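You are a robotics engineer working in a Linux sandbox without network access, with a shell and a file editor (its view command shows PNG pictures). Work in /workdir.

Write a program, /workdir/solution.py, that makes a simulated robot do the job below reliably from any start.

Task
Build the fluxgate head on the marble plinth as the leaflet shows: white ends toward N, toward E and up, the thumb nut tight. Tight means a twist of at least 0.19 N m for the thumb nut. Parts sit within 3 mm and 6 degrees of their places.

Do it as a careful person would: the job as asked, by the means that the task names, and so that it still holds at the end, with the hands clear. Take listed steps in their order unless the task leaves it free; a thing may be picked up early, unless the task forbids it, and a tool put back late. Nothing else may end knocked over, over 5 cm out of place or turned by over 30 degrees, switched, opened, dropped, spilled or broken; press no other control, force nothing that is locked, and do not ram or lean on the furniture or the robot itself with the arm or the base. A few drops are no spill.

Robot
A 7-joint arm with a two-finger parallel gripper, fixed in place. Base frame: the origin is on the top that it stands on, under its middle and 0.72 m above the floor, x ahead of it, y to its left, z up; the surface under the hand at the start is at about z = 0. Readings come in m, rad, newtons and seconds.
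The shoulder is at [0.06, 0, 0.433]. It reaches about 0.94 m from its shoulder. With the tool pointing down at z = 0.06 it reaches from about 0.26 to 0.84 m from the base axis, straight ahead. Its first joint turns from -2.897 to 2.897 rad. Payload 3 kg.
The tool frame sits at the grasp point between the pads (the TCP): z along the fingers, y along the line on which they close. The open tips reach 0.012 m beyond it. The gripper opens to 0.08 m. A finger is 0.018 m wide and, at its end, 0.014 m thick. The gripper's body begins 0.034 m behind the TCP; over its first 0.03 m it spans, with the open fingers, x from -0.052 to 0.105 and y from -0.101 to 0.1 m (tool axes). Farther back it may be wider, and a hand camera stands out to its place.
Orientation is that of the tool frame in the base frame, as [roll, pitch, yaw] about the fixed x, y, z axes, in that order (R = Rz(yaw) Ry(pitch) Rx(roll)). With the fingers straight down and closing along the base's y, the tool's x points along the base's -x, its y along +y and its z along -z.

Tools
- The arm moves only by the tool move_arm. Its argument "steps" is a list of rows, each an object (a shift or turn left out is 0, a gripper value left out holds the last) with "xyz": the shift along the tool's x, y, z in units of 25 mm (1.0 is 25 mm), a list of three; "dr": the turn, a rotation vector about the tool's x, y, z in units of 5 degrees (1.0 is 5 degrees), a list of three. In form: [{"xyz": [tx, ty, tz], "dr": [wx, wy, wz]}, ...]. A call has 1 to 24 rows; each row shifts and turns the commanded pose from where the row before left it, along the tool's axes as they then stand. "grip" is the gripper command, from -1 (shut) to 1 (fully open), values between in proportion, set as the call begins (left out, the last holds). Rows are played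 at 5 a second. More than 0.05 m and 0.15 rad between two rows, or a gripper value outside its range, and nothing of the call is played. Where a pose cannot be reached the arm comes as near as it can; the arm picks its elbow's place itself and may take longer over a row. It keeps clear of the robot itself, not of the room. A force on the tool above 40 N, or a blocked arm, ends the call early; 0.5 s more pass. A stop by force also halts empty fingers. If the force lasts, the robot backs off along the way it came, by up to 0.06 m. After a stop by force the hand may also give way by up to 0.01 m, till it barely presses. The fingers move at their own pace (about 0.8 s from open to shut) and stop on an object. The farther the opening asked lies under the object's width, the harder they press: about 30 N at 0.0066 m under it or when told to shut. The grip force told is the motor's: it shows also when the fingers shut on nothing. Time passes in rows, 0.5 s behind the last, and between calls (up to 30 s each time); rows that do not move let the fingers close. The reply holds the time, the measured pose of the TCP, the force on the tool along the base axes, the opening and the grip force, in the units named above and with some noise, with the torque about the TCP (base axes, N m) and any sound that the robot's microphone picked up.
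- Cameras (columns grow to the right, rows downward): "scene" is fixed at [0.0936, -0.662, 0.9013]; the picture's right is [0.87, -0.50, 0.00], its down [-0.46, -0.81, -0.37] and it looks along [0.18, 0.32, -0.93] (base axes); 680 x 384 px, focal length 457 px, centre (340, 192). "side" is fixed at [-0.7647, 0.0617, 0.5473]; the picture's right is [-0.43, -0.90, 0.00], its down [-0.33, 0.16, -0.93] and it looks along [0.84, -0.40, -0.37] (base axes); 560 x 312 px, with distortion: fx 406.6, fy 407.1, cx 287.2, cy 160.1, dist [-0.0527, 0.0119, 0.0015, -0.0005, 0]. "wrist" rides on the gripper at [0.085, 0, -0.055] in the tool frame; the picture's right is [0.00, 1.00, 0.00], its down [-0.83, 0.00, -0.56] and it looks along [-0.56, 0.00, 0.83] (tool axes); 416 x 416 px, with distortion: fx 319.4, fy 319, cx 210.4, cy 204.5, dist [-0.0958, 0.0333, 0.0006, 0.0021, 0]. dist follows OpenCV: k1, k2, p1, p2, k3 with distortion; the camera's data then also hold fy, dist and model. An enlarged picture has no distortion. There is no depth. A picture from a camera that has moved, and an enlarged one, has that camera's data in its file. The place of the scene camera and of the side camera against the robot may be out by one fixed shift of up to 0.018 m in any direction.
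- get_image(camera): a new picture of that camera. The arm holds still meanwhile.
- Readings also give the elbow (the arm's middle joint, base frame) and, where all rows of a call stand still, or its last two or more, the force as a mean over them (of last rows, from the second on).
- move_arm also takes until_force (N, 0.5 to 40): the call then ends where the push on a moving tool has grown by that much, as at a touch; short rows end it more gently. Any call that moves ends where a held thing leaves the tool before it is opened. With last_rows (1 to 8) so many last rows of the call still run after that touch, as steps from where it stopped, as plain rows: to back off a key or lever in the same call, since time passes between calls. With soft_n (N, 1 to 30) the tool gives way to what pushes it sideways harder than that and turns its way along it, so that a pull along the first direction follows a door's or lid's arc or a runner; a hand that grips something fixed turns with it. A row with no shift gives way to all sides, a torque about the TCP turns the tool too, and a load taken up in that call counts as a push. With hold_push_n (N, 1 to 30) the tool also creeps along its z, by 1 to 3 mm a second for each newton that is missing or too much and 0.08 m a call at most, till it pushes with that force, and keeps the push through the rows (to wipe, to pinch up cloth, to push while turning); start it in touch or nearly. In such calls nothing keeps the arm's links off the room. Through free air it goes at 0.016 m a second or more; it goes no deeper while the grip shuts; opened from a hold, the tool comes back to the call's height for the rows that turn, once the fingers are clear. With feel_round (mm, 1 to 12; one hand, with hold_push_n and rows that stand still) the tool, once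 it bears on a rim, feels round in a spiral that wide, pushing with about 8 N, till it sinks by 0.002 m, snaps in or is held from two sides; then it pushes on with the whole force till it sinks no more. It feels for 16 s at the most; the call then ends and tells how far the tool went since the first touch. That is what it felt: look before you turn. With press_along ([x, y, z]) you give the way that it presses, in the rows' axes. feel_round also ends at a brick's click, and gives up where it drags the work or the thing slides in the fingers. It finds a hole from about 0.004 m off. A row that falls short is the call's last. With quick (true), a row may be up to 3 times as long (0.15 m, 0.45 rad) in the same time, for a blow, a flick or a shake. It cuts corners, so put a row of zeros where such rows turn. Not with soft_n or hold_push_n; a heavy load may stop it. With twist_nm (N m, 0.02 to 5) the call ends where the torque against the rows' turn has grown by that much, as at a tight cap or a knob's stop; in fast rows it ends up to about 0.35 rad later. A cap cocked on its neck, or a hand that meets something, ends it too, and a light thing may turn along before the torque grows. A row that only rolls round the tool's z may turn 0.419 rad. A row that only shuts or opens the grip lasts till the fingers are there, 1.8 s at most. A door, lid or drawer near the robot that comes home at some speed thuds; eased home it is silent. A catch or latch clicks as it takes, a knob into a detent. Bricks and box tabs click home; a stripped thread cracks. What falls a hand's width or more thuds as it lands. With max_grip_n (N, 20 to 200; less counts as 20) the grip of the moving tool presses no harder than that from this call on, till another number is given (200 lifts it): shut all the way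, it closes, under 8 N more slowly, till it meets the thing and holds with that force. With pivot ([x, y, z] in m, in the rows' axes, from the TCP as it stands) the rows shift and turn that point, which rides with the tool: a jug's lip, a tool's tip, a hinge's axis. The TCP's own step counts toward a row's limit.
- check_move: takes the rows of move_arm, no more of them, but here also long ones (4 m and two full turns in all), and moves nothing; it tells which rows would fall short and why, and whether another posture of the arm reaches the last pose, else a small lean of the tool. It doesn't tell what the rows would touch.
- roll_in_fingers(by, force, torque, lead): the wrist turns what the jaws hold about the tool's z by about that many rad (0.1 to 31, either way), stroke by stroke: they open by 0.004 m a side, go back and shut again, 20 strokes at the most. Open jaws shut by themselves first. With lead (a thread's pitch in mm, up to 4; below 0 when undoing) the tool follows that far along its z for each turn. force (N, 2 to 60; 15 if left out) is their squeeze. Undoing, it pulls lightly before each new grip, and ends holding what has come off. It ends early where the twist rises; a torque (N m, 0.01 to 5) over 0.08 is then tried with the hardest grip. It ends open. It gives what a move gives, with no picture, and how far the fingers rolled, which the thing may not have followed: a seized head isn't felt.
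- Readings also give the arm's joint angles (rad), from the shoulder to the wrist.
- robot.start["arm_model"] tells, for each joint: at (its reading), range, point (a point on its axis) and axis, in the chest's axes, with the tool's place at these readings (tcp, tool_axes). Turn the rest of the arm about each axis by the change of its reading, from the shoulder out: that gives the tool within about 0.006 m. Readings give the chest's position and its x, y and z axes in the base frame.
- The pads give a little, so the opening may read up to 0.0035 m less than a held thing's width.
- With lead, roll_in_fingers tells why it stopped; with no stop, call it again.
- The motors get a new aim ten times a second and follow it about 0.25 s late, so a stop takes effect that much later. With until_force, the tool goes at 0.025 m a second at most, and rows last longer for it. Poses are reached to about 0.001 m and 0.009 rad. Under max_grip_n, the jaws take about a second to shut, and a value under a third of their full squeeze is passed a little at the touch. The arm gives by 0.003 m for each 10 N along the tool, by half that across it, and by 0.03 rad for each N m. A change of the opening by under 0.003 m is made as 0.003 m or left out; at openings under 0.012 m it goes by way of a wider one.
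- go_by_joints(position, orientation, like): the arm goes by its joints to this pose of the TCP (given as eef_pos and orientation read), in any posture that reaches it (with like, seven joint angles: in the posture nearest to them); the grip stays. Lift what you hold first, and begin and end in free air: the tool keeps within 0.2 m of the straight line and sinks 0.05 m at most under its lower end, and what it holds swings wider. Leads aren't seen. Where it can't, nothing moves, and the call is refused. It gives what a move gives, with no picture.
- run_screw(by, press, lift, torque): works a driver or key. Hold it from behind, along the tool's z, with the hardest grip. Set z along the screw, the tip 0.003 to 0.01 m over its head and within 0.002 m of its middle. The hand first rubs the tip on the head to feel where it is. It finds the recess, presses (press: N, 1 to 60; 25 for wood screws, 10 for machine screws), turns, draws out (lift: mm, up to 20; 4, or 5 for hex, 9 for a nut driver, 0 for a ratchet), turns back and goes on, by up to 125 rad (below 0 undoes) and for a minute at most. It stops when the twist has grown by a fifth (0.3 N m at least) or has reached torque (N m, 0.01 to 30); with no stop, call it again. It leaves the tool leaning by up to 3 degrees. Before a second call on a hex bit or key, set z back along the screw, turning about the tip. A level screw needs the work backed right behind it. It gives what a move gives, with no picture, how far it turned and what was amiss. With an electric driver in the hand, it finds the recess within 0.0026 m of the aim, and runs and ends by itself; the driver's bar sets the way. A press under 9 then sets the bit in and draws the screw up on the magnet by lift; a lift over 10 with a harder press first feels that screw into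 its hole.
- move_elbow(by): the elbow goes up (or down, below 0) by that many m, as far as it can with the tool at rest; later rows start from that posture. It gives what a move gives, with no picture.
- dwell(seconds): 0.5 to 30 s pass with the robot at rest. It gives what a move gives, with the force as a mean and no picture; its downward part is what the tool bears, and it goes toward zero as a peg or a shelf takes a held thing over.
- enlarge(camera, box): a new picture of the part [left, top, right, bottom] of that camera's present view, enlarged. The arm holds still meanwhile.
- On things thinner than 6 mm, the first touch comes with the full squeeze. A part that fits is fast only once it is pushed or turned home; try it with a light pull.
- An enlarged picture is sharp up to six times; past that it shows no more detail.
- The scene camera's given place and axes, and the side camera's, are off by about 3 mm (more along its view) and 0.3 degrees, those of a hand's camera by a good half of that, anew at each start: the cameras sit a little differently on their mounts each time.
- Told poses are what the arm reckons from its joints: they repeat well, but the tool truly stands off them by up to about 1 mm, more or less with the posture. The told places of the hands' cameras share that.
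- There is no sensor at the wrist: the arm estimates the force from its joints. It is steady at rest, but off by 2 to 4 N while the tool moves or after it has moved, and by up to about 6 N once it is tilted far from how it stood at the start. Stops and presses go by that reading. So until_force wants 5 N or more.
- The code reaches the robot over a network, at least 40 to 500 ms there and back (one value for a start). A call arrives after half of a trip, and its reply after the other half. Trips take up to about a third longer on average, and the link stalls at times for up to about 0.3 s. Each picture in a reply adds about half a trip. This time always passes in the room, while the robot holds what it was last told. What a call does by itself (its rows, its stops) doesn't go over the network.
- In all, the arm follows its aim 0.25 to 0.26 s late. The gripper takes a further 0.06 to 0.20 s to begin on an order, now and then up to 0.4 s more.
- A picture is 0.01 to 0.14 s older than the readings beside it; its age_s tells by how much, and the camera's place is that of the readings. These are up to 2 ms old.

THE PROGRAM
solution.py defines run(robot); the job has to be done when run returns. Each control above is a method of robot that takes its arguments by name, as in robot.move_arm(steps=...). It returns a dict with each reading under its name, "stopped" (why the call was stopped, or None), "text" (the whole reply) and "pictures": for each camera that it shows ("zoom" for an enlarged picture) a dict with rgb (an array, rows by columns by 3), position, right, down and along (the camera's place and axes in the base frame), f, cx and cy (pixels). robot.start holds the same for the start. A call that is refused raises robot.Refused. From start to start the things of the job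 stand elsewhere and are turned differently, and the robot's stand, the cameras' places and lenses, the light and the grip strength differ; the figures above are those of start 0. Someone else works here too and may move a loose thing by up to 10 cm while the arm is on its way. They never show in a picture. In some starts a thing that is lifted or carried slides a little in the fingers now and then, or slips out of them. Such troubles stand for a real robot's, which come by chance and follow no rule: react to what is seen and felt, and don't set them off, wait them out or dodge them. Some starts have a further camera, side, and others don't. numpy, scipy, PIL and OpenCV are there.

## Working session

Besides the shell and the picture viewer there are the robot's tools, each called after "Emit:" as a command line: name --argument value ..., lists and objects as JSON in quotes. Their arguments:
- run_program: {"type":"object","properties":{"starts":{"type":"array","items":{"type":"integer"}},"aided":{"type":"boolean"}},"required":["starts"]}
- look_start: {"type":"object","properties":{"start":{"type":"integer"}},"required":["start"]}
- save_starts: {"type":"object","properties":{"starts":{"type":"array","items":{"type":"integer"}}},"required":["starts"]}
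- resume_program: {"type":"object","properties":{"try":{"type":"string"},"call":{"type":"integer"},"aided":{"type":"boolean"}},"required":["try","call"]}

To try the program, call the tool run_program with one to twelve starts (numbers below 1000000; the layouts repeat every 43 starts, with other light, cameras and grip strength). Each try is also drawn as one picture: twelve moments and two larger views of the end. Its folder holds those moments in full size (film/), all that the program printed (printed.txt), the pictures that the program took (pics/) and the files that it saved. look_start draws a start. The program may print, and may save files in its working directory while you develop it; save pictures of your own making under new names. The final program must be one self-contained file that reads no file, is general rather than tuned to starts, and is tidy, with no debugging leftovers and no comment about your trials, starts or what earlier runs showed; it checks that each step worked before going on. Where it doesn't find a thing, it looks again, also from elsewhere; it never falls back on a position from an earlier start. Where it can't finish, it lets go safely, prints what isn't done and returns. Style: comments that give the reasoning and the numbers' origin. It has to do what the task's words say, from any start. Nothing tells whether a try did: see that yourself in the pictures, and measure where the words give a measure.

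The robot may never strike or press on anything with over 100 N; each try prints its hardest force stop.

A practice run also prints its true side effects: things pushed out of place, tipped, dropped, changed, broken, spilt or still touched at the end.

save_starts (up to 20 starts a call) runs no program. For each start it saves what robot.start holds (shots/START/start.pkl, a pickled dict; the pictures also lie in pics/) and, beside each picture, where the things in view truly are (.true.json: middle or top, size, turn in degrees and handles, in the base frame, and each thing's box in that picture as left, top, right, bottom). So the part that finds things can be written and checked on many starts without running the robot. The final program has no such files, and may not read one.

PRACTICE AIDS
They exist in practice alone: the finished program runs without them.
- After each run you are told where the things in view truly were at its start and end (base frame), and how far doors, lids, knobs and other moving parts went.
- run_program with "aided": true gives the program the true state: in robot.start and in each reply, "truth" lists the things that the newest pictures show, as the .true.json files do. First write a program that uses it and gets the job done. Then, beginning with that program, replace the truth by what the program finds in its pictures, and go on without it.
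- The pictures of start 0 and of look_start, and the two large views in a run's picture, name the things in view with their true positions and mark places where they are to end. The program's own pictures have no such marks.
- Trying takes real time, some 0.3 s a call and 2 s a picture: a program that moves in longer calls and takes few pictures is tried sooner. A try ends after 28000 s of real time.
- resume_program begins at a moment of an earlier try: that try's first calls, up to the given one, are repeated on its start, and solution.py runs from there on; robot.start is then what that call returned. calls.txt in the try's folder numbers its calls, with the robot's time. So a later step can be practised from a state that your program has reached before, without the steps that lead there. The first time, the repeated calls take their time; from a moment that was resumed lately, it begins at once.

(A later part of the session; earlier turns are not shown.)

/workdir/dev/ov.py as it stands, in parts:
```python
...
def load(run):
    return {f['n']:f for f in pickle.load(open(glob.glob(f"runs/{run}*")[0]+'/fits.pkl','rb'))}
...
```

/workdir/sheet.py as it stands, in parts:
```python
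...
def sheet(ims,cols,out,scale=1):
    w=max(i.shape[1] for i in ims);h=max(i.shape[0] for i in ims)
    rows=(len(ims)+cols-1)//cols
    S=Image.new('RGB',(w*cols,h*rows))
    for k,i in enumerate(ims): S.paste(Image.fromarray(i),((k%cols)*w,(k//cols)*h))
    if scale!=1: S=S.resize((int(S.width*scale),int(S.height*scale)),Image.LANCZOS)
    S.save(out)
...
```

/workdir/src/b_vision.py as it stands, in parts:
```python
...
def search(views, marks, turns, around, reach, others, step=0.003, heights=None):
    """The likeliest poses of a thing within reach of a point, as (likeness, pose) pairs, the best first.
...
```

Emit:
run_program --starts '[43,44,48,49,51,54,57,61]' --aided false

```text
start 43: the program ran to its end; ended at 1023 s after 467 calls; force stops 0; side effects: none; picture: runs/021_start43/film.png
truly, at the start (base frame, m): marble plinth middle [0.201, -0.457, 0.05], turned -46.0 degrees; fluxgate sensor middle [0.073, -0.234, 0.008], turned 84.0 degrees; fluxgate sensor middle [0.283, -0.294, 0.008], turned 44.0 degrees; fluxgate sensor middle [0.381, -0.425, 0.043], turned -34.0 degrees; clamp strap middle [0.404, -0.504, 0.019], turned 27.0 degrees; thumb nut middle [0.163, -0.201, 0.007], turned 93.0 degrees
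truly, at the end (base frame, m): marble plinth middle [0.201, -0.456, 0.05], turned -47.0 degrees; fluxgate sensor middle [0.201, -0.456, 0.052], turned 43.0 degrees; fluxgate sensor middle [0.201, -0.456, 0.069], turned -47.0 degrees; fluxgate sensor middle [0.249, -0.458, 0.082], turned -52.0 degrees; clamp strap middle [0.203, -0.457, 0.082], turned -2.0 degrees; thumb nut middle [0.153, -0.454, 0.093], turned -3.0 degrees; sensor block middle [0.381, -0.425, 0.01], turned -34.0 degrees; strap rest middle [0.402, -0.505, 0.007], turned 27.0 degrees; leaflet middle [0.496, -0.236, 0.133], turned -66.0 degrees
Once more: the red sensor has moved.
examine === red sensor True real 102s
DROP red sensor lift at [  55. -316.   89.]
Once more: dropped.
examine === red sensor True real 169s
DROP green sensor way at [ 269. -322.  160.]
Once more: dropped.
examine === green sensor True real 297s
DROP blue sensor look at [ 249. -459.  197.]
Once more: dropped.
examine === blue sensor True real 431s
DROP clamp strap lift at [ 401. -505.  102.]
Once more: dropped.
examine === clamp strap True real 596s
Once more: the hand did not get through: stopped in row 1: the held thing left the tool; the commanded pose is now the m
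examine === thumb nut True real 761s
Once more: the hand did not get through: stopped in row 1: the held thing left the tool; the commanded pose is now the m
examine === thumb nut True real 826s
Once more: the thumb nut has moved.
examine === thumb nut True real 878s
DROP thumb nut look at [ 153. -456.  170.]
Once more: dropped.
examine === thumb nut True real 969s
Once more: the hand did not get through: stopped in row 1: the force on the tool changed by as much as was asked; the co
The head is built and the thumb nut is tight.
real 1539s

start 44: the program ran to its end; ended at 931 s after 501 calls; force stops 0; side effects: none; picture: runs/021_start44/film.png
truly, at the start (base frame, m): marble plinth middle [0.643, 0.069, 0.05], turned -176.0 degrees; fluxgate sensor middle [0.602, 0.222, 0.008], turned -54.0 degrees; fluxgate sensor middle [0.503, 0.055, 0.008], turned -103.0 degrees; fluxgate sensor middle [0.682, 0.271, 0.043], turned 3.0 degrees; clamp strap middle [0.793, 0.248, 0.019], turned 56.0 degrees; thumb nut middle [0.807, 0.12, 0.007], turned -94.0 degrees; sensor block middle [0.682, 0.271, 0.01], turned 3.0 degrees
truly, at the end (base frame, m): marble plinth middle [0.643, 0.069, 0.05], turned -176.0 degrees; fluxgate sensor middle [0.643, 0.069, 0.052], turned -86.0 degrees; fluxgate sensor middle [0.643, 0.07, 0.069], turned -175.0 degrees; fluxgate sensor middle [0.611, 0.033, 0.082], turned -157.0 degrees; clamp strap middle [0.641, 0.068, 0.082], turned -131.0 degrees; thumb nut middle [0.814, 0.085, 0.007], turned 115.0 degrees; strap rest middle [0.792, 0.246, 0.007], turned 56.0 degrees; sensor block middle [0.682, 0.273, 0.01], turned 0.0 degrees
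Once more: the red sensor has moved.
examine === red sensor True real 115s
DROP red sensor way at [558. 232. 161.]
Once more: dropped.
examine === red sensor True real 189s
DROP green sensor look at [643.  70. 138.]
Once more: dropped.
examine === green sensor True real 335s
DROP blue sensor way at [672. 243. 160.]
Once more: dropped.
examine === blue sensor True real 475s
DROP clamp strap way at [769. 223. 160.]
Once more: dropped.
examine === clamp strap True real 668s
DROP thumb nut lift at [806. 120.  90.]
Once more: dropped.
examine === thumb nut True real 860s
Once more: the hand cannot get at the thumb nut.
examine === thumb nut True real 898s
Once more: the hand cannot get at the thumb nut.
examine === thumb nut True real 937s
Once more: the hand cannot get at the thumb nut.
examine === thumb nut True real 979s
Once more: the hand cannot get at the thumb nut.
examine === thumb nut True real 1020s
Once more: the hand cannot get at the thumb nut.
examine === thumb nut True real 1058s
Once more: the hand cannot get at the thumb nut.
examine === thumb nut True real 1095s
Once more: the hand cannot get at the thumb nut.
examine === thumb nut True real 1133s
Once more: the hand cannot get at the thumb nut.
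examine === thumb nut True real 1167s
Once more: the hand cannot get at the thumb nut.
examine === thumb nut True real 1198s
Once more: the hand cannot get at the thumb nut.
examine === thumb nut True real 1240s
Once more: the hand cannot get at the thumb nut.
Stopped: the thumb nut could not be put in.
Not done: thumb nut.
real 1247s

start 48: the program ran to its end; ended at 758 s after 357 calls; force stops 0; side effects: none; picture: runs/021_start48/film.png
truly, at the start (base frame, m): marble plinth middle [0.438, 0.507, 0.05], turned 151.0 degrees; fluxgate sensor middle [0.264, 0.394, 0.008], turned 142.0 degrees; fluxgate sensor middle [0.139, 0.475, 0.008], turned 166.0 degrees; fluxgate sensor middle [0.269, 0.567, 0.043], turned 39.0 degrees; clamp strap middle [0.414, 0.739, 0.019], turned 111.0 degrees; thumb nut middle [0.293, 0.465, 0.007], turned 0.0 degrees; leaflet middle [0.032, 0.634, 0.133], turned 35.0 degrees; sensor block middle [0.269, 0.567, 0.01], turned 39.0 degrees
truly, at the end (base frame, m): marble plinth middle [0.438, 0.504, 0.05], turned 150.0 degrees; fluxgate sensor middle [0.438, 0.504, 0.052], turned -120.0 degrees; fluxgate sensor middle [0.438, 0.504, 0.069], turned 150.0 degrees; fluxgate sensor middle [0.391, 0.492, 0.082], turned 25.0 degrees; clamp strap middle [0.436, 0.502, 0.082], turned -165.0 degrees; thumb nut middle [0.484, 0.516, 0.093], turned -1.0 degrees; sensor block middle [0.269, 0.567, 0.01], turned 39.0 degrees; strap rest middle [0.414, 0.737, 0.007], turned 111.0 degrees
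DROP red sensor lift at [263. 393.  88.]
Once more: dropped.
examine === red sensor True real 113s
DROP green sensor over at [421. 504. 190.]
Once more: dropped.
examine === green sensor True real 245s
DROP blue sensor look at [392. 492. 198.]
Once more: dropped.
examine === blue sensor True real 429s
DROP clamp strap over at [436. 520. 190.]
Once more: dropped.
examine === clamp strap True real 612s
DROP thumb nut look at [484. 516. 167.]
Once more: dropped.
examine === thumb nut True real 806s
Once more: the hand did not get through: stopped in row 1: the force on the tool changed by as much as was asked; the co
The head is built and the thumb nut is tight.
real 1255s

start 49: the program ran to its end; ended at 800 s after 411 calls; force stops 0; side effects: none; picture: runs/021_start49/film.png
truly, at the start (base frame, m): marble plinth middle [0.467, -0.044, 0.05], turned 1.0 degrees; fluxgate sensor middle [0.33, -0.184, 0.008], turned 151.0 degrees; fluxgate sensor middle [0.275, -0.03, 0.008], turned 43.0 degrees; fluxgate sensor middle [0.603, 0.097, 0.043], turned 7.0 degrees; clamp strap middle [0.659, -0.161, 0.019], turned 67.0 degrees; thumb nut middle [0.586, 0.029, 0.007], turned -36.0 degrees; leaflet middle [0.486, 0.246, 0.133], turned -1.0 degrees; sensor block middle [0.603, 0.097, 0.01], turned 7.0 degrees; strap rest middle [0.658, -0.163, 0.007], turned 67.0 degrees
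truly, at the end (base frame, m): marble plinth middle [0.467, -0.044, 0.05], turned 1.0 degrees; fluxgate sensor middle [0.467, -0.045, 0.052], turned 91.0 degrees; fluxgate sensor middle [0.468, -0.044, 0.069], turned 2.0 degrees; fluxgate sensor middle [0.648, 0.129, 0.008], turned -104.0 degrees; clamp strap middle [0.659, -0.161, 0.019], turned 67.0 degrees; thumb nut middle [0.586, 0.029, 0.007], turned -36.0 degrees; sensor block middle [0.603, 0.097, 0.01], turned 7.0 degrees; leaflet middle [0.485, 0.246, 0.133], turned -1.0 degrees; strap rest middle [0.658, -0.163, 0.007], turned 67.0 degrees
DROP red sensor over at [463. -50. 190.]
Once more: dropped.
examine === red sensor True real 146s
set_aside ===   real 229s
DROP green sensor look at [467. -43. 139.]
Once more: dropped.
examine === green sensor True real 388s
DROP blue sensor way at [582.  76. 160.]
Once more: dropped.
examine === blue sensor True real 527s
Once more: the hand cannot get at the blue sensor.
examine === blue sensor True real 595s
Once more: the hand cannot get at the blue sensor.
examine === blue sensor True real 659s
Once more: the hand cannot get at the blue sensor.
examine === blue sensor True real 717s
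Once more: the hand cannot get at the blue sensor.
examine === blue sensor True real 769s
Once more: the hand cannot get at the blue sensor.
examine === blue sensor True real 819s
Once more: the hand cannot get at the blue sensor.
examine === blue sensor True real 879s
Once more: the hand cannot get at the blue sensor.
examine === blue sensor True real 932s
Once more: the hand cannot get at the blue sensor.
examine === blue sensor True real 988s
Once more: the hand cannot get at the blue sensor.
examine === blue sensor True real 1042s
Once more: the hand cannot get at the blue sensor.
examine === blue sensor True real 1091s
Once more: the hand cannot get at the blue sensor.
Stopped: the blue sensor could not be put in.
Not done: blue sensor, clamp strap, thumb nut.
real 1107s

start 51: the program ran to its end; ended at 1169 s after 620 calls; force stops 0; side effects: none; picture: runs/021_start51/film.png
truly, at the start (base frame, m): marble plinth middle [0.204, 0.352, 0.05], turned -81.0 degrees; fluxgate sensor middle [0.336, 0.156, 0.008], turned -10.0 degrees; fluxgate sensor middle [0.287, 0.107, 0.008], turned -22.0 degrees; fluxgate sensor middle [0.296, 0.499, 0.043], turned 89.0 degrees; clamp strap middle [0.36, 0.565, 0.019], turned 163.0 degrees; thumb nut middle [0.251, 0.577, 0.007], turned 90.0 degrees; sensor block middle [0.296, 0.499, 0.01], turned 89.0 degrees; strap rest middle [0.362, 0.564, 0.007], turned 163.0 degrees
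truly, at the end (base frame, m): marble plinth middle [0.204, 0.352, 0.05], turned -81.0 degrees; fluxgate sensor middle [0.203, 0.352, 0.052], turned 10.0 degrees; fluxgate sensor middle [0.203, 0.353, 0.069], turned -81.0 degrees; fluxgate sensor middle [0.242, 0.324, 0.082], turned 84.0 degrees; clamp strap middle [0.205, 0.351, 0.082], turned -36.0 degrees; thumb nut middle [0.087, 0.504, 0.01], turned 47.0 degrees; sensor block middle [0.296, 0.499, 0.01], turned 89.0 degrees; leaflet middle [-0.012, 0.536, 0.133], turned 68.0 degrees; strap rest middle [0.361, 0.562, 0.007], turned 165.0 degrees
DROP red sensor lift at [331. 156.  89.]
Once more: dropped.
examine === red sensor True real 125s
DROP green sensor lift at [326. 146.  89.]
Once more: dropped.
examine === green sensor True real 257s
DROP blue sensor over at [255. 362. 190.]
Once more: dropped.
examine === blue sensor False real 404s
examine === blue sensor False real 437s
examine === blue sensor False real 473s
Once more: the blue sensor is nowhere to be seen.
examine === blue sensor False real 592s
examine === blue sensor False real 625s
examine === blue sensor False real 663s
Once more: the blue sensor is nowhere to be seen.
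examine === blue sensor False real 770s
examine === blue sensor True real 808s
DROP clamp strap lift at [361. 564. 102.]
Once more: dropped.
examine === clamp strap True real 1012s
DROP thumb nut over at [164. 381. 190.]
Once more: dropped.
examine === thumb nut False real 1232s
examine === thumb nut True real 1256s
Once more: the hand cannot get at the thumb nut.
examine === thumb nut True real 1287s
Once more: the hand cannot get at the thumb nut.
examine === thumb nut True real 1319s
Once more: the hand cannot get at the thumb nut.
examine === thumb nut True real 1349s
Once more: the hand cannot get at the thumb nut.
examine === thumb nut True real 1381s
Once more: the hand cannot get at the thumb nut.
examine === thumb nut True real 1412s
Once more: the hand cannot get at the thumb nut.
examine === thumb nut True real 1443s
Once more: the hand cannot get at the thumb nut.
examine === thumb nut True real 1472s
Once more: the hand cannot get at the thumb nut.
examine === thumb nut False real 1502s
examine === thumb nut True real 1528s
Once more: the hand cannot get at the thumb nut.
examine === thumb nut True real 1559s
Once more: the hand cannot get at the thumb nut.
examine === thumb nut False real 1587s
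examine === thumb nut True real 1611s
Once more: the hand cannot get at the thumb nut.
Stopped: the thumb nut could not be put in.
Not done: thumb nut.
real 1619s

start 54: the program ran to its end; ended at 230 s after 116 calls; force stops 0; side effects: none; picture: runs/021_start54/film.png
truly, at the start (base frame, m): marble plinth middle [0.569, 0.142, 0.05], turned -82.0 degrees; fluxgate sensor middle [0.499, -0.037, 0.008], turned -171.0 degrees; fluxgate sensor middle [0.355, 0.0, 0.008], turned -67.0 degrees; fluxgate sensor middle [0.765, 0.06, 0.043], turned 25.0 degrees; clamp strap middle [0.82, 0.187, 0.019], turned 60.0 degrees; thumb nut middle [0.632, -0.072, 0.007], turned 0.0 degrees
truly, at the end (base frame, m): marble plinth middle [0.569, 0.142, 0.05], turned -82.0 degrees; fluxgate sensor middle [0.57, 0.142, 0.055], turned 7.0 degrees; fluxgate sensor middle [0.355, 0.0, 0.008], turned -67.0 degrees; fluxgate sensor middle [0.765, 0.06, 0.043], turned 25.0 degrees; clamp strap middle [0.82, 0.187, 0.019], turned 60.0 degrees; thumb nut middle [0.632, -0.072, 0.007], turned 0.0 degrees; leaflet middle [0.522, 0.373, 0.133], turned 1.0 degrees; sensor block middle [0.765, 0.06, 0.01], turned 25.0 degrees; strap rest middle [0.819, 0.185, 0.007], turned 60.0 degrees
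Once more: the hand did not get through: stopped in row 1: the held thing left the tool; the commanded pose is now the m
examine === red sensor True real 122s
DROP red sensor look at [569. 142. 120.]
Once more: dropped.
examine === red sensor True real 213s
Once more: there is no place to lay the red sensor down.
Once more: there is no place to lay the red sensor down.
Once more: there is no place to lay the red sensor down.
Once more: there is no place to lay the red sensor down.
Once more: there is no place to lay the red sensor down.
Once more: there is no place to lay the red sensor down.
Once more: there is no place to lay the red sensor down.
Once more: there is no place to lay the red sensor down.
Once more: there is no place to lay the red sensor down.
Once more: there is no place to lay the red sensor down.
Stopped: the red sensor could not be put in.
Not done: red sensor, green sensor, blue sensor, clamp strap, thumb nut.
real 310s

start 57: the program ran to its end; ended at 1724 s after 1013 calls; force stops 0; side effects: fg nut on the floor; picture: runs/021_start57/film.png
truly, at the start (base frame, m): marble plinth middle [0.336, 0.408, 0.05], turned -39.0 degrees; fluxgate sensor middle [0.457, 0.205, 0.008], turned -99.0 degrees; fluxgate sensor middle [0.226, 0.283, 0.008], turned -100.0 degrees; fluxgate sensor middle [0.51, 0.398, 0.043], turned 16.0 degrees; clamp strap middle [0.55, 0.545, 0.019], turned 153.0 degrees; thumb nut middle [0.457, 0.305, 0.007], turned 130.0 degrees; sensor block middle [0.51, 0.398, 0.01], turned 16.0 degrees
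truly, at the end (base frame, m): marble plinth middle [0.336, 0.408, 0.05], turned -39.0 degrees; fluxgate sensor middle [0.335, 0.408, 0.052], turned 51.0 degrees; fluxgate sensor middle [0.335, 0.408, 0.069], turned -39.0 degrees; fluxgate sensor middle [0.384, 0.413, 0.082], turned 165.0 degrees; clamp strap middle [0.338, 0.408, 0.082], turned 6.0 degrees; thumb nut middle [1.108, 0.24, -0.707], turned 180.0 degrees; leaflet middle [0.232, 0.622, 0.133], turned 40.0 degrees
left the tool; the commanded pose is now the measured one.
examine === red sensor True real 104s
DROP green sensor over at [307. 377. 190.]
Once more: dropped.
examine === green sensor True real 245s
DROP blue sensor way at [480. 402. 160.]
Once more: dropped.
examine === blue sensor True real 392s
DROP clamp strap way at [526. 528. 159.]
Once more: dropped.
examine === clamp strap True real 561s
DROP thumb nut over at [299. 396. 190.]
Once more: dropped.
examine === thumb nut False real 735s
examine === thumb nut False real 757s
examine === thumb nut False real 786s
Once more: the thumb nut is nowhere to be seen.
examine === thumb nut False real 871s
examine === thumb nut False real 895s
examine === thumb nut False real 928s
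examine === thumb nut False real 959s
Once more: the thumb nut is nowhere to be seen.
examine === thumb nut False real 1040s
examine === thumb nut False real 1063s
examine === thumb nut False real 1095s
Once more: the thumb nut is nowhere to be seen.
examine === thumb nut False real 1159s
examine === thumb nut False real 1181s
examine === thumb nut False real 1211s
Once more: the thumb nut is nowhere to be seen.
examine === thumb nut False real 1279s
examine === thumb nut False real 1305s
examine === thumb nut False real 1336s
Once more: the thumb nut is nowhere to be seen.
examine === thumb nut False real 1406s
examine === thumb nut False real 1429s
examine === thumb nut False real 1459s
Once more: the thumb nut is nowhere to be seen.
examine === thumb nut False real 1533s
examine === thumb nut False real 1558s
examine === thumb nut False real 1591s
examine === thumb nut False real 1616s
Once more: the thumb nut is nowhere to be seen.
examine === thumb nut False real 1682s
examine === thumb nut False real 1703s
examine === thumb nut False real 1733s
Once more: the thumb nut is nowhere to be seen.
examine === thumb nut False real 1802s
examine === thumb nut False real 1822s
examine === thumb nut False real 1851s
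examine === thumb nut False real 1877s
Once more: the thumb nut is nowhere to be seen.
examine === thumb nut False real 1943s
examine === thumb nut False real 1969s
examine === thumb nut False real 1996s
examine === thumb nut False real 2016s
Once more: the thumb nut is nowhere to be seen.
examine === thumb nut False real 2072s
examine === thumb nut False real 2089s
examine === thumb nut False real 2113s
Once more: the thumb nut is nowhere to be seen.
Stopped: the thumb nut could not be put in.
Not done: thumb nut.
real 2149s

start 61: the program ran to its end; ended at 628 s after 303 calls; force stops 0; side effects: none; picture: runs/021_start61/film.png
truly, at the start (base frame, m): marble plinth middle [0.533, 0.069, 0.05], turned 3.0 degrees; fluxgate sensor middle [0.368, 0.124, 0.008], turned -94.0 degrees; fluxgate sensor middle [0.461, 0.237, 0.008], turned -143.0 degrees; fluxgate sensor middle [0.644, 0.224, 0.043], turned -21.0 degrees; clamp strap middle [0.753, 0.236, 0.019], turned 77.0 degrees; thumb nut middle [0.26, 0.11, 0.007], turned -177.0 degrees; sensor block middle [0.644, 0.224, 0.01], turned -21.0 degrees
truly, at the end (base frame, m): marble plinth middle [0.533, 0.069, 0.05], turned 3.0 degrees; fluxgate sensor middle [0.533, 0.069, 0.052], turned 93.0 degrees; fluxgate sensor middle [0.387, 0.289, 0.008], turned -165.0 degrees; fluxgate sensor middle [0.644, 0.224, 0.043], turned -21.0 degrees; clamp strap middle [0.753, 0.236, 0.019], turned 77.0 degrees; thumb nut middle [0.26, 0.11, 0.007], turned -177.0 degrees; leaflet middle [0.311, 0.412, 0.133], turned 2.0 degrees; sensor block middle [0.644, 0.224, 0.01], turned -21.0 degrees; strap rest middle [0.752, 0.234, 0.007], turned 77.0 degrees
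Once more: the hand did not get through: stopped in row 4: the held thing left the tool; the commanded pose is now the m
examine === red sensor True real 125s
DROP red sensor over at [508.  77. 190.]
Once more: dropped.
examine === red sensor True real 216s
Once more: the arm did not get there: the held thing left the tool; the commanded pose is now the measured one.
examine === green sensor True real 346s
Once more: the hand cannot get at the green sensor.
examine === green sensor True real 387s
Once more: the hand cannot get at the green sensor.
examine === green sensor True real 431s
Once more: the hand cannot get at the green sensor.
examine === green sensor True real 479s
Once more: the hand cannot get at the green sensor.
examine === green sensor True real 525s
Once more: the hand cannot get at the green sensor.
examine === green sensor True real 582s
Once more: the hand cannot get at the green sensor.
examine === green sensor True real 638s
Once more: the hand cannot get at the green sensor.
examine === green sensor True real 693s
Once more: the hand cannot get at the green sensor.
examine === green sensor True real 741s
Once more: the hand cannot get at the green sensor.
examine === green sensor True real 784s
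Once more: the hand cannot get at the green sensor.
examine === green sensor True real 831s
Once more: the hand cannot get at the green sensor.
Stopped: the green sensor could not be put in.
Not done: green sensor, blue sensor, clamp strap, thumb nut.
real 849s
```

```bash
cd /workdir && cat > dev/slips.py <<'E'
import glob,re,sys,numpy as np
for f in sorted(sum((glob.glob(f'runs/{a}*/trace.txt') for a in sys.argv[1:]),[])):
    out=[];seq=[];name=None;t0=0;z0=0
    def close():
        global seq
        if len(seq)>1:
            d=seq[-1][0]-seq[0][0]; k=2 if name in('blue','thumb') else 1; a=np.degrees(np.linalg.norm(seq[-1][k]-seq[0][k]))
            if np.linalg.norm(d)>2 or a>2.5: out.append(f'{name} slid {d.round(0).tolist()} {a:.0f}deg')
        seq=[]
    for l in open(f):
        if l.startswith('choose'): close(); name=l.split()[1]
        if l.startswith('sight_load'): seq.append([np.array(eval(x)) for x in re.findall(r'\[.*?\]',l)])
        m=re.search(r't=([\d.]+) (\[.*?\])',l)
        if m:
            t=float(m[1]); p=eval(m[2])
            if l.startswith('open_to 0.000'): t0=t; p0=np.array(p); force=l.split()[2]
        if 'left the tool' in l and l.startswith('!!'): out.append(f'{name} OUT {t-t0:.0f}s+ dz{p[2]-p0[2]:.0f} {l.split()[1]} {force}')
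    close(); print(f.split('/')[1],' | '.join(out))
E
python dev/slips.py 020 021
for s in 44 49 51 54 61; do echo == $s; grep "^match\|^sight_load\|^DROP" runs/021_start$s/trace.txt | awk '/DROP/{n=0} {a[++n]=$0} END{for(i=1;i<=n&&i<=4;i++)print substr(a[i],1,130); print substr(a[n],1,130)}'; done
```

```text
020_start10 
020_start12 
020_start15 
020_start16 
020_start17 
020_start18 
020_start19 
020_start3 
020_start50 thumb OUT 8s+ dz144 swing: f=31.1 | thumb OUT 7s+ dz145 seat: f=30.9 | thumb OUT 2s+ dz76 pick: f=30.5
020_start56 
020_start6 
020_start9 
021_start43 thumb OUT 2s+ dz19 pick: f=28.7 | thumb OUT 2s+ dz20 pick: f=29.2
021_start44 blue slid [-1.0, -2.0, 2.0] 1deg
021_start48 
021_start49 
021_start51 
021_start54 red OUT 1s+ dz20 pick: f=23.9
021_start57 red OUT 6s+ dz147 swing: f=20.6 | clamp slid [-1.0, -0.0, 3.0] 4deg
021_start61 red OUT 3s+ dz63 pick: f=28.7 | green OUT 6s+ dz147 swing: f=29.0
== 44
DROP thumb nut lift at [806. 120.  90.]
match thumb nut [813.4, 85.6, 12.8] yaw -179.9 tilt 0.9
match thumb nut [813.4, 85.2, 12.9] yaw -176.0 tilt 1.6
match thumb nut [813.6, 85.6, 12.8] yaw -179.0 tilt 1.2
match thumb nut [813.5, 85.6, 12.9] yaw 178.3 tilt 1.5
== 49
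DROP blue sensor way at [582.  76. 160.]
match blue sensor [610.9, 138.0, 8.7] yaw -102.8 tilt 89.8
match blue sensor [610.8, 138.0, 8.5] yaw -102.6 tilt 89.8
match blue sensor [610.7, 137.8, 9.0] yaw -103.7 tilt 90.0
match blue sensor [610.9, 137.9, 8.7] yaw -103.3 tilt 90.0
== 51
DROP thumb nut over at [164. 381. 190.]
match thumb nut None
match thumb nut [84.6, 507.1, 3.5] yaw -148.1 tilt 27.2
match thumb nut [44.0, 553.4, 76.1] yaw 32.7 tilt 87.1
match thumb nut [84.2, 505.9, 4.5] yaw 5.3 tilt 31.7
== 54
DROP red sensor look at [569. 142. 120.]
match red sensor [569.4, 143.2, 55.2] yaw 7.4 tilt 33.1
match red sensor [569.4, 143.2, 55.1] yaw 7.4 tilt 33.1
sight_load held [0.44, 0.2, 9.64] x [-1.0, -0.003, -0.002] z [-0.0, 0.658, -0.753]
sight_load held [0.44, 0.2, 9.64] x [-1.0, -0.003, -0.002] z [-0.0, 0.658, -0.753]
== 61
DROP red sensor over at [508.  77. 190.]
match red sensor [393.5, 105.4, 8.7] yaw 20.4 tilt 0.4
match red sensor [393.2, 105.2, 8.3] yaw 20.3 tilt 0.4
sight_load held [-0.76, -0.4, 5.99] x [-1.0, 0.002, 0.0] z [-0.0, 0.003, -1.0]
match green sensor [387.4, 288.7, 8.0] yaw -164.9 tilt 0.2
```

```bash
cd /workdir && for s in 61 57; do grep -B7 "swing: the arm did not" runs/021_start$s/trace.txt | grep "^play\|^open\|^swing" | cut -c1-120 | tail -3; grep -A3 "swing: the arm did not" runs/021_start$s/trace.txt | grep "^play" | cut -c1-100; grep -A40 "swing: the arm did not" runs/021_start$s/trace.txt | grep "^match" | head -1; done; for s in 43 48 49 51 57; do echo == $s;  grep "^match\|^DROP" runs/021_start$s/trace.txt | grep -v None | grep -A1 "^DROP" | grep -v "^--" | paste - - | sed 's/ sensor//g; s/match [a-z]*//' | cut -c1-120; done
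```

```text
play err [-0.1, -0.7, 0.1] t=228.1 [460.9, 236.4, 33.5] yaw -143.2 tilt 0.6 F=[-0.6, -0.6, -0.1] w=0.0131 
play err [-0.7, 0.1, 0.2] t=229.7 [460.3, 237.2, 88.6] yaw -142.9 tilt 0.2 F=[-0.6, -0.6, 0.1] w=0.0131 
play err [0.3, 0.3, -0.1] t=232.4 [460.8, 237.7, 159.9] yaw -142.9 tilt 0.2 F=[0.0, -0.1, 0.1] w=0.0131 
play err [-0.5, -0.2, -0.3] t=236.4 [465.2, 229.4, 191.9] yaw -133.2 tilt 0.1 F=[0.5, -1.0, -1.4] w=
match green sensor [387.6, 288.8, 8.2] yaw -164.7 tilt 1.2
swing dq 0.03 q [0.4, 0.4, 0.0, 1.8, -0.0, 1.2, 0.0] t=1487.4 [582.0, 254.9, 321.3] yaw -154.1 tilt 15.0 F=[1.3, -0.2, -
swing dq 0.03 q [0.4, 0.4, 0.0, 1.8, -0.0, 1.2, 0.0] t=1610.2 [582.4, 254.9, 321.8] yaw -154.2 tilt 15.0 F=[0.2, -0.7, -
swing dq 0.02 q [0.4, 0.4, 0.0, 1.8, -0.0, 1.2, 0.0] t=1707.6 [582.1, 254.6, 321.6] yaw -154.0 tilt 14.9 F=[0.6, -0.1, -
play err [-0.3, 0.2, -0.1] t=56.1 [455.7, 210.1, 190.9] yaw -94.1 tilt 0.5 F=[0.3, 0.2, 0.3] w=0.0 
match red sensor [294.0, 211.1, 7.9] yaw -82.1 tilt 0.8
== 43
DROP red lift at [  55. -316.   89.]	 [55.0, -311.4, 8.4] yaw 107.2 tilt 2.9
DROP green way at [ 269. -322.  160.]	 [293.6, -297.3, 7.9] yaw 49.8 tilt 0.4
DROP blue look at [ 249. -459.  197.]	 [249.4, -458.4, 43.9] yaw -23.3 tilt 0.0
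DROP clamp strap lift at [ 401. -505.  102.]	 strap [402.9, -503.1, 14.2] yaw 19.9 tilt 0.1
DROP thumb nut look at [ 153. -456.  170.]	 nut [153.9, -456.3, 91.8] yaw -120.4 tilt 2.5
== 48
DROP red lift at [263. 393.  88.]	 [208.2, 322.1, 8.8] yaw 158.8 tilt 0.4
DROP green over at [421. 504. 190.]	 [421.8, 515.6, 70.8] yaw 140.8 tilt 33.3
DROP blue look at [392. 492. 198.]	 [391.0, 491.7, 44.2] yaw 96.8 tilt 0.1
DROP clamp strap over at [436. 520. 190.]	 strap [453.3, 622.1, 24.8] yaw -129.9 tilt 25.2
DROP thumb nut look at [484. 516. 167.]	 nut [483.8, 516.8, 92.1] yaw 178.7 tilt 0.4
== 49
DROP red over at [463. -50. 190.]	 [448.4, -65.2, 48.4] yaw 89.5 tilt 0.9
DROP green look at [467. -43. 139.]	 [467.5, -43.9, 69.5] yaw 1.6 tilt 0.6
DROP blue way at [582.  76. 160.]	 [610.9, 138.0, 8.7] yaw -102.8 tilt 89.8
== 51
DROP red lift at [331. 156.  89.]	 [327.8, 156.1, 8.4] yaw -10.1 tilt 0.3
DROP green lift at [326. 146.  89.]	 [319.5, 148.2, 8.3] yaw -21.9 tilt 0.5
DROP blue over at [255. 362. 190.]	 [260.1, 379.5, 38.9] yaw 68.0 tilt 0.3
DROP clamp strap lift at [361. 564. 102.]	 strap [360.6, 556.8, 14.3] yaw 161.8 tilt 0.1
DROP thumb nut over at [164. 381. 190.]	 nut [84.6, 507.1, 3.5] yaw -148.1 tilt 27.2
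== 57
DROP green over at [307. 377. 190.]	 [263.0, 329.0, 8.0] yaw -47.5 tilt 0.2
DROP blue way at [480. 402. 160.]	 [544.4, 384.3, 8.2] yaw -124.9 tilt 89.8
DROP clamp strap way at [526. 528. 159.]	 strap [551.8, 595.5, -0.1] yaw 170.5 tilt 1.2
DROP thumb nut over at [299. 396. 190.]	
```

```bash
cd /workdir && python - <<'E'
import glob,numpy as np,sheet,pickle
from PIL import Image
ims=[]
for s in (44,49,51,61,54):
    F=pickle.load(open(f'runs/021_start{s}/fits.pkl','rb'))
    f=[f for f in F if len(f['views'])==3 and f['name']!='plinth'][-1]
    ims.append(f['views'][0][0]['rgb'])
F=pickle.load(open(f'runs/021_start51/fits.pkl','rb'))
f=[f for f in F if len(f['views'])==3 and f['name']=='blue sensor']; ims.append(f[0]['views'][0][0]['rgb'])
sheet.sheet(ims,3,'pics/v.png')
E
```

```text
(no output)
```

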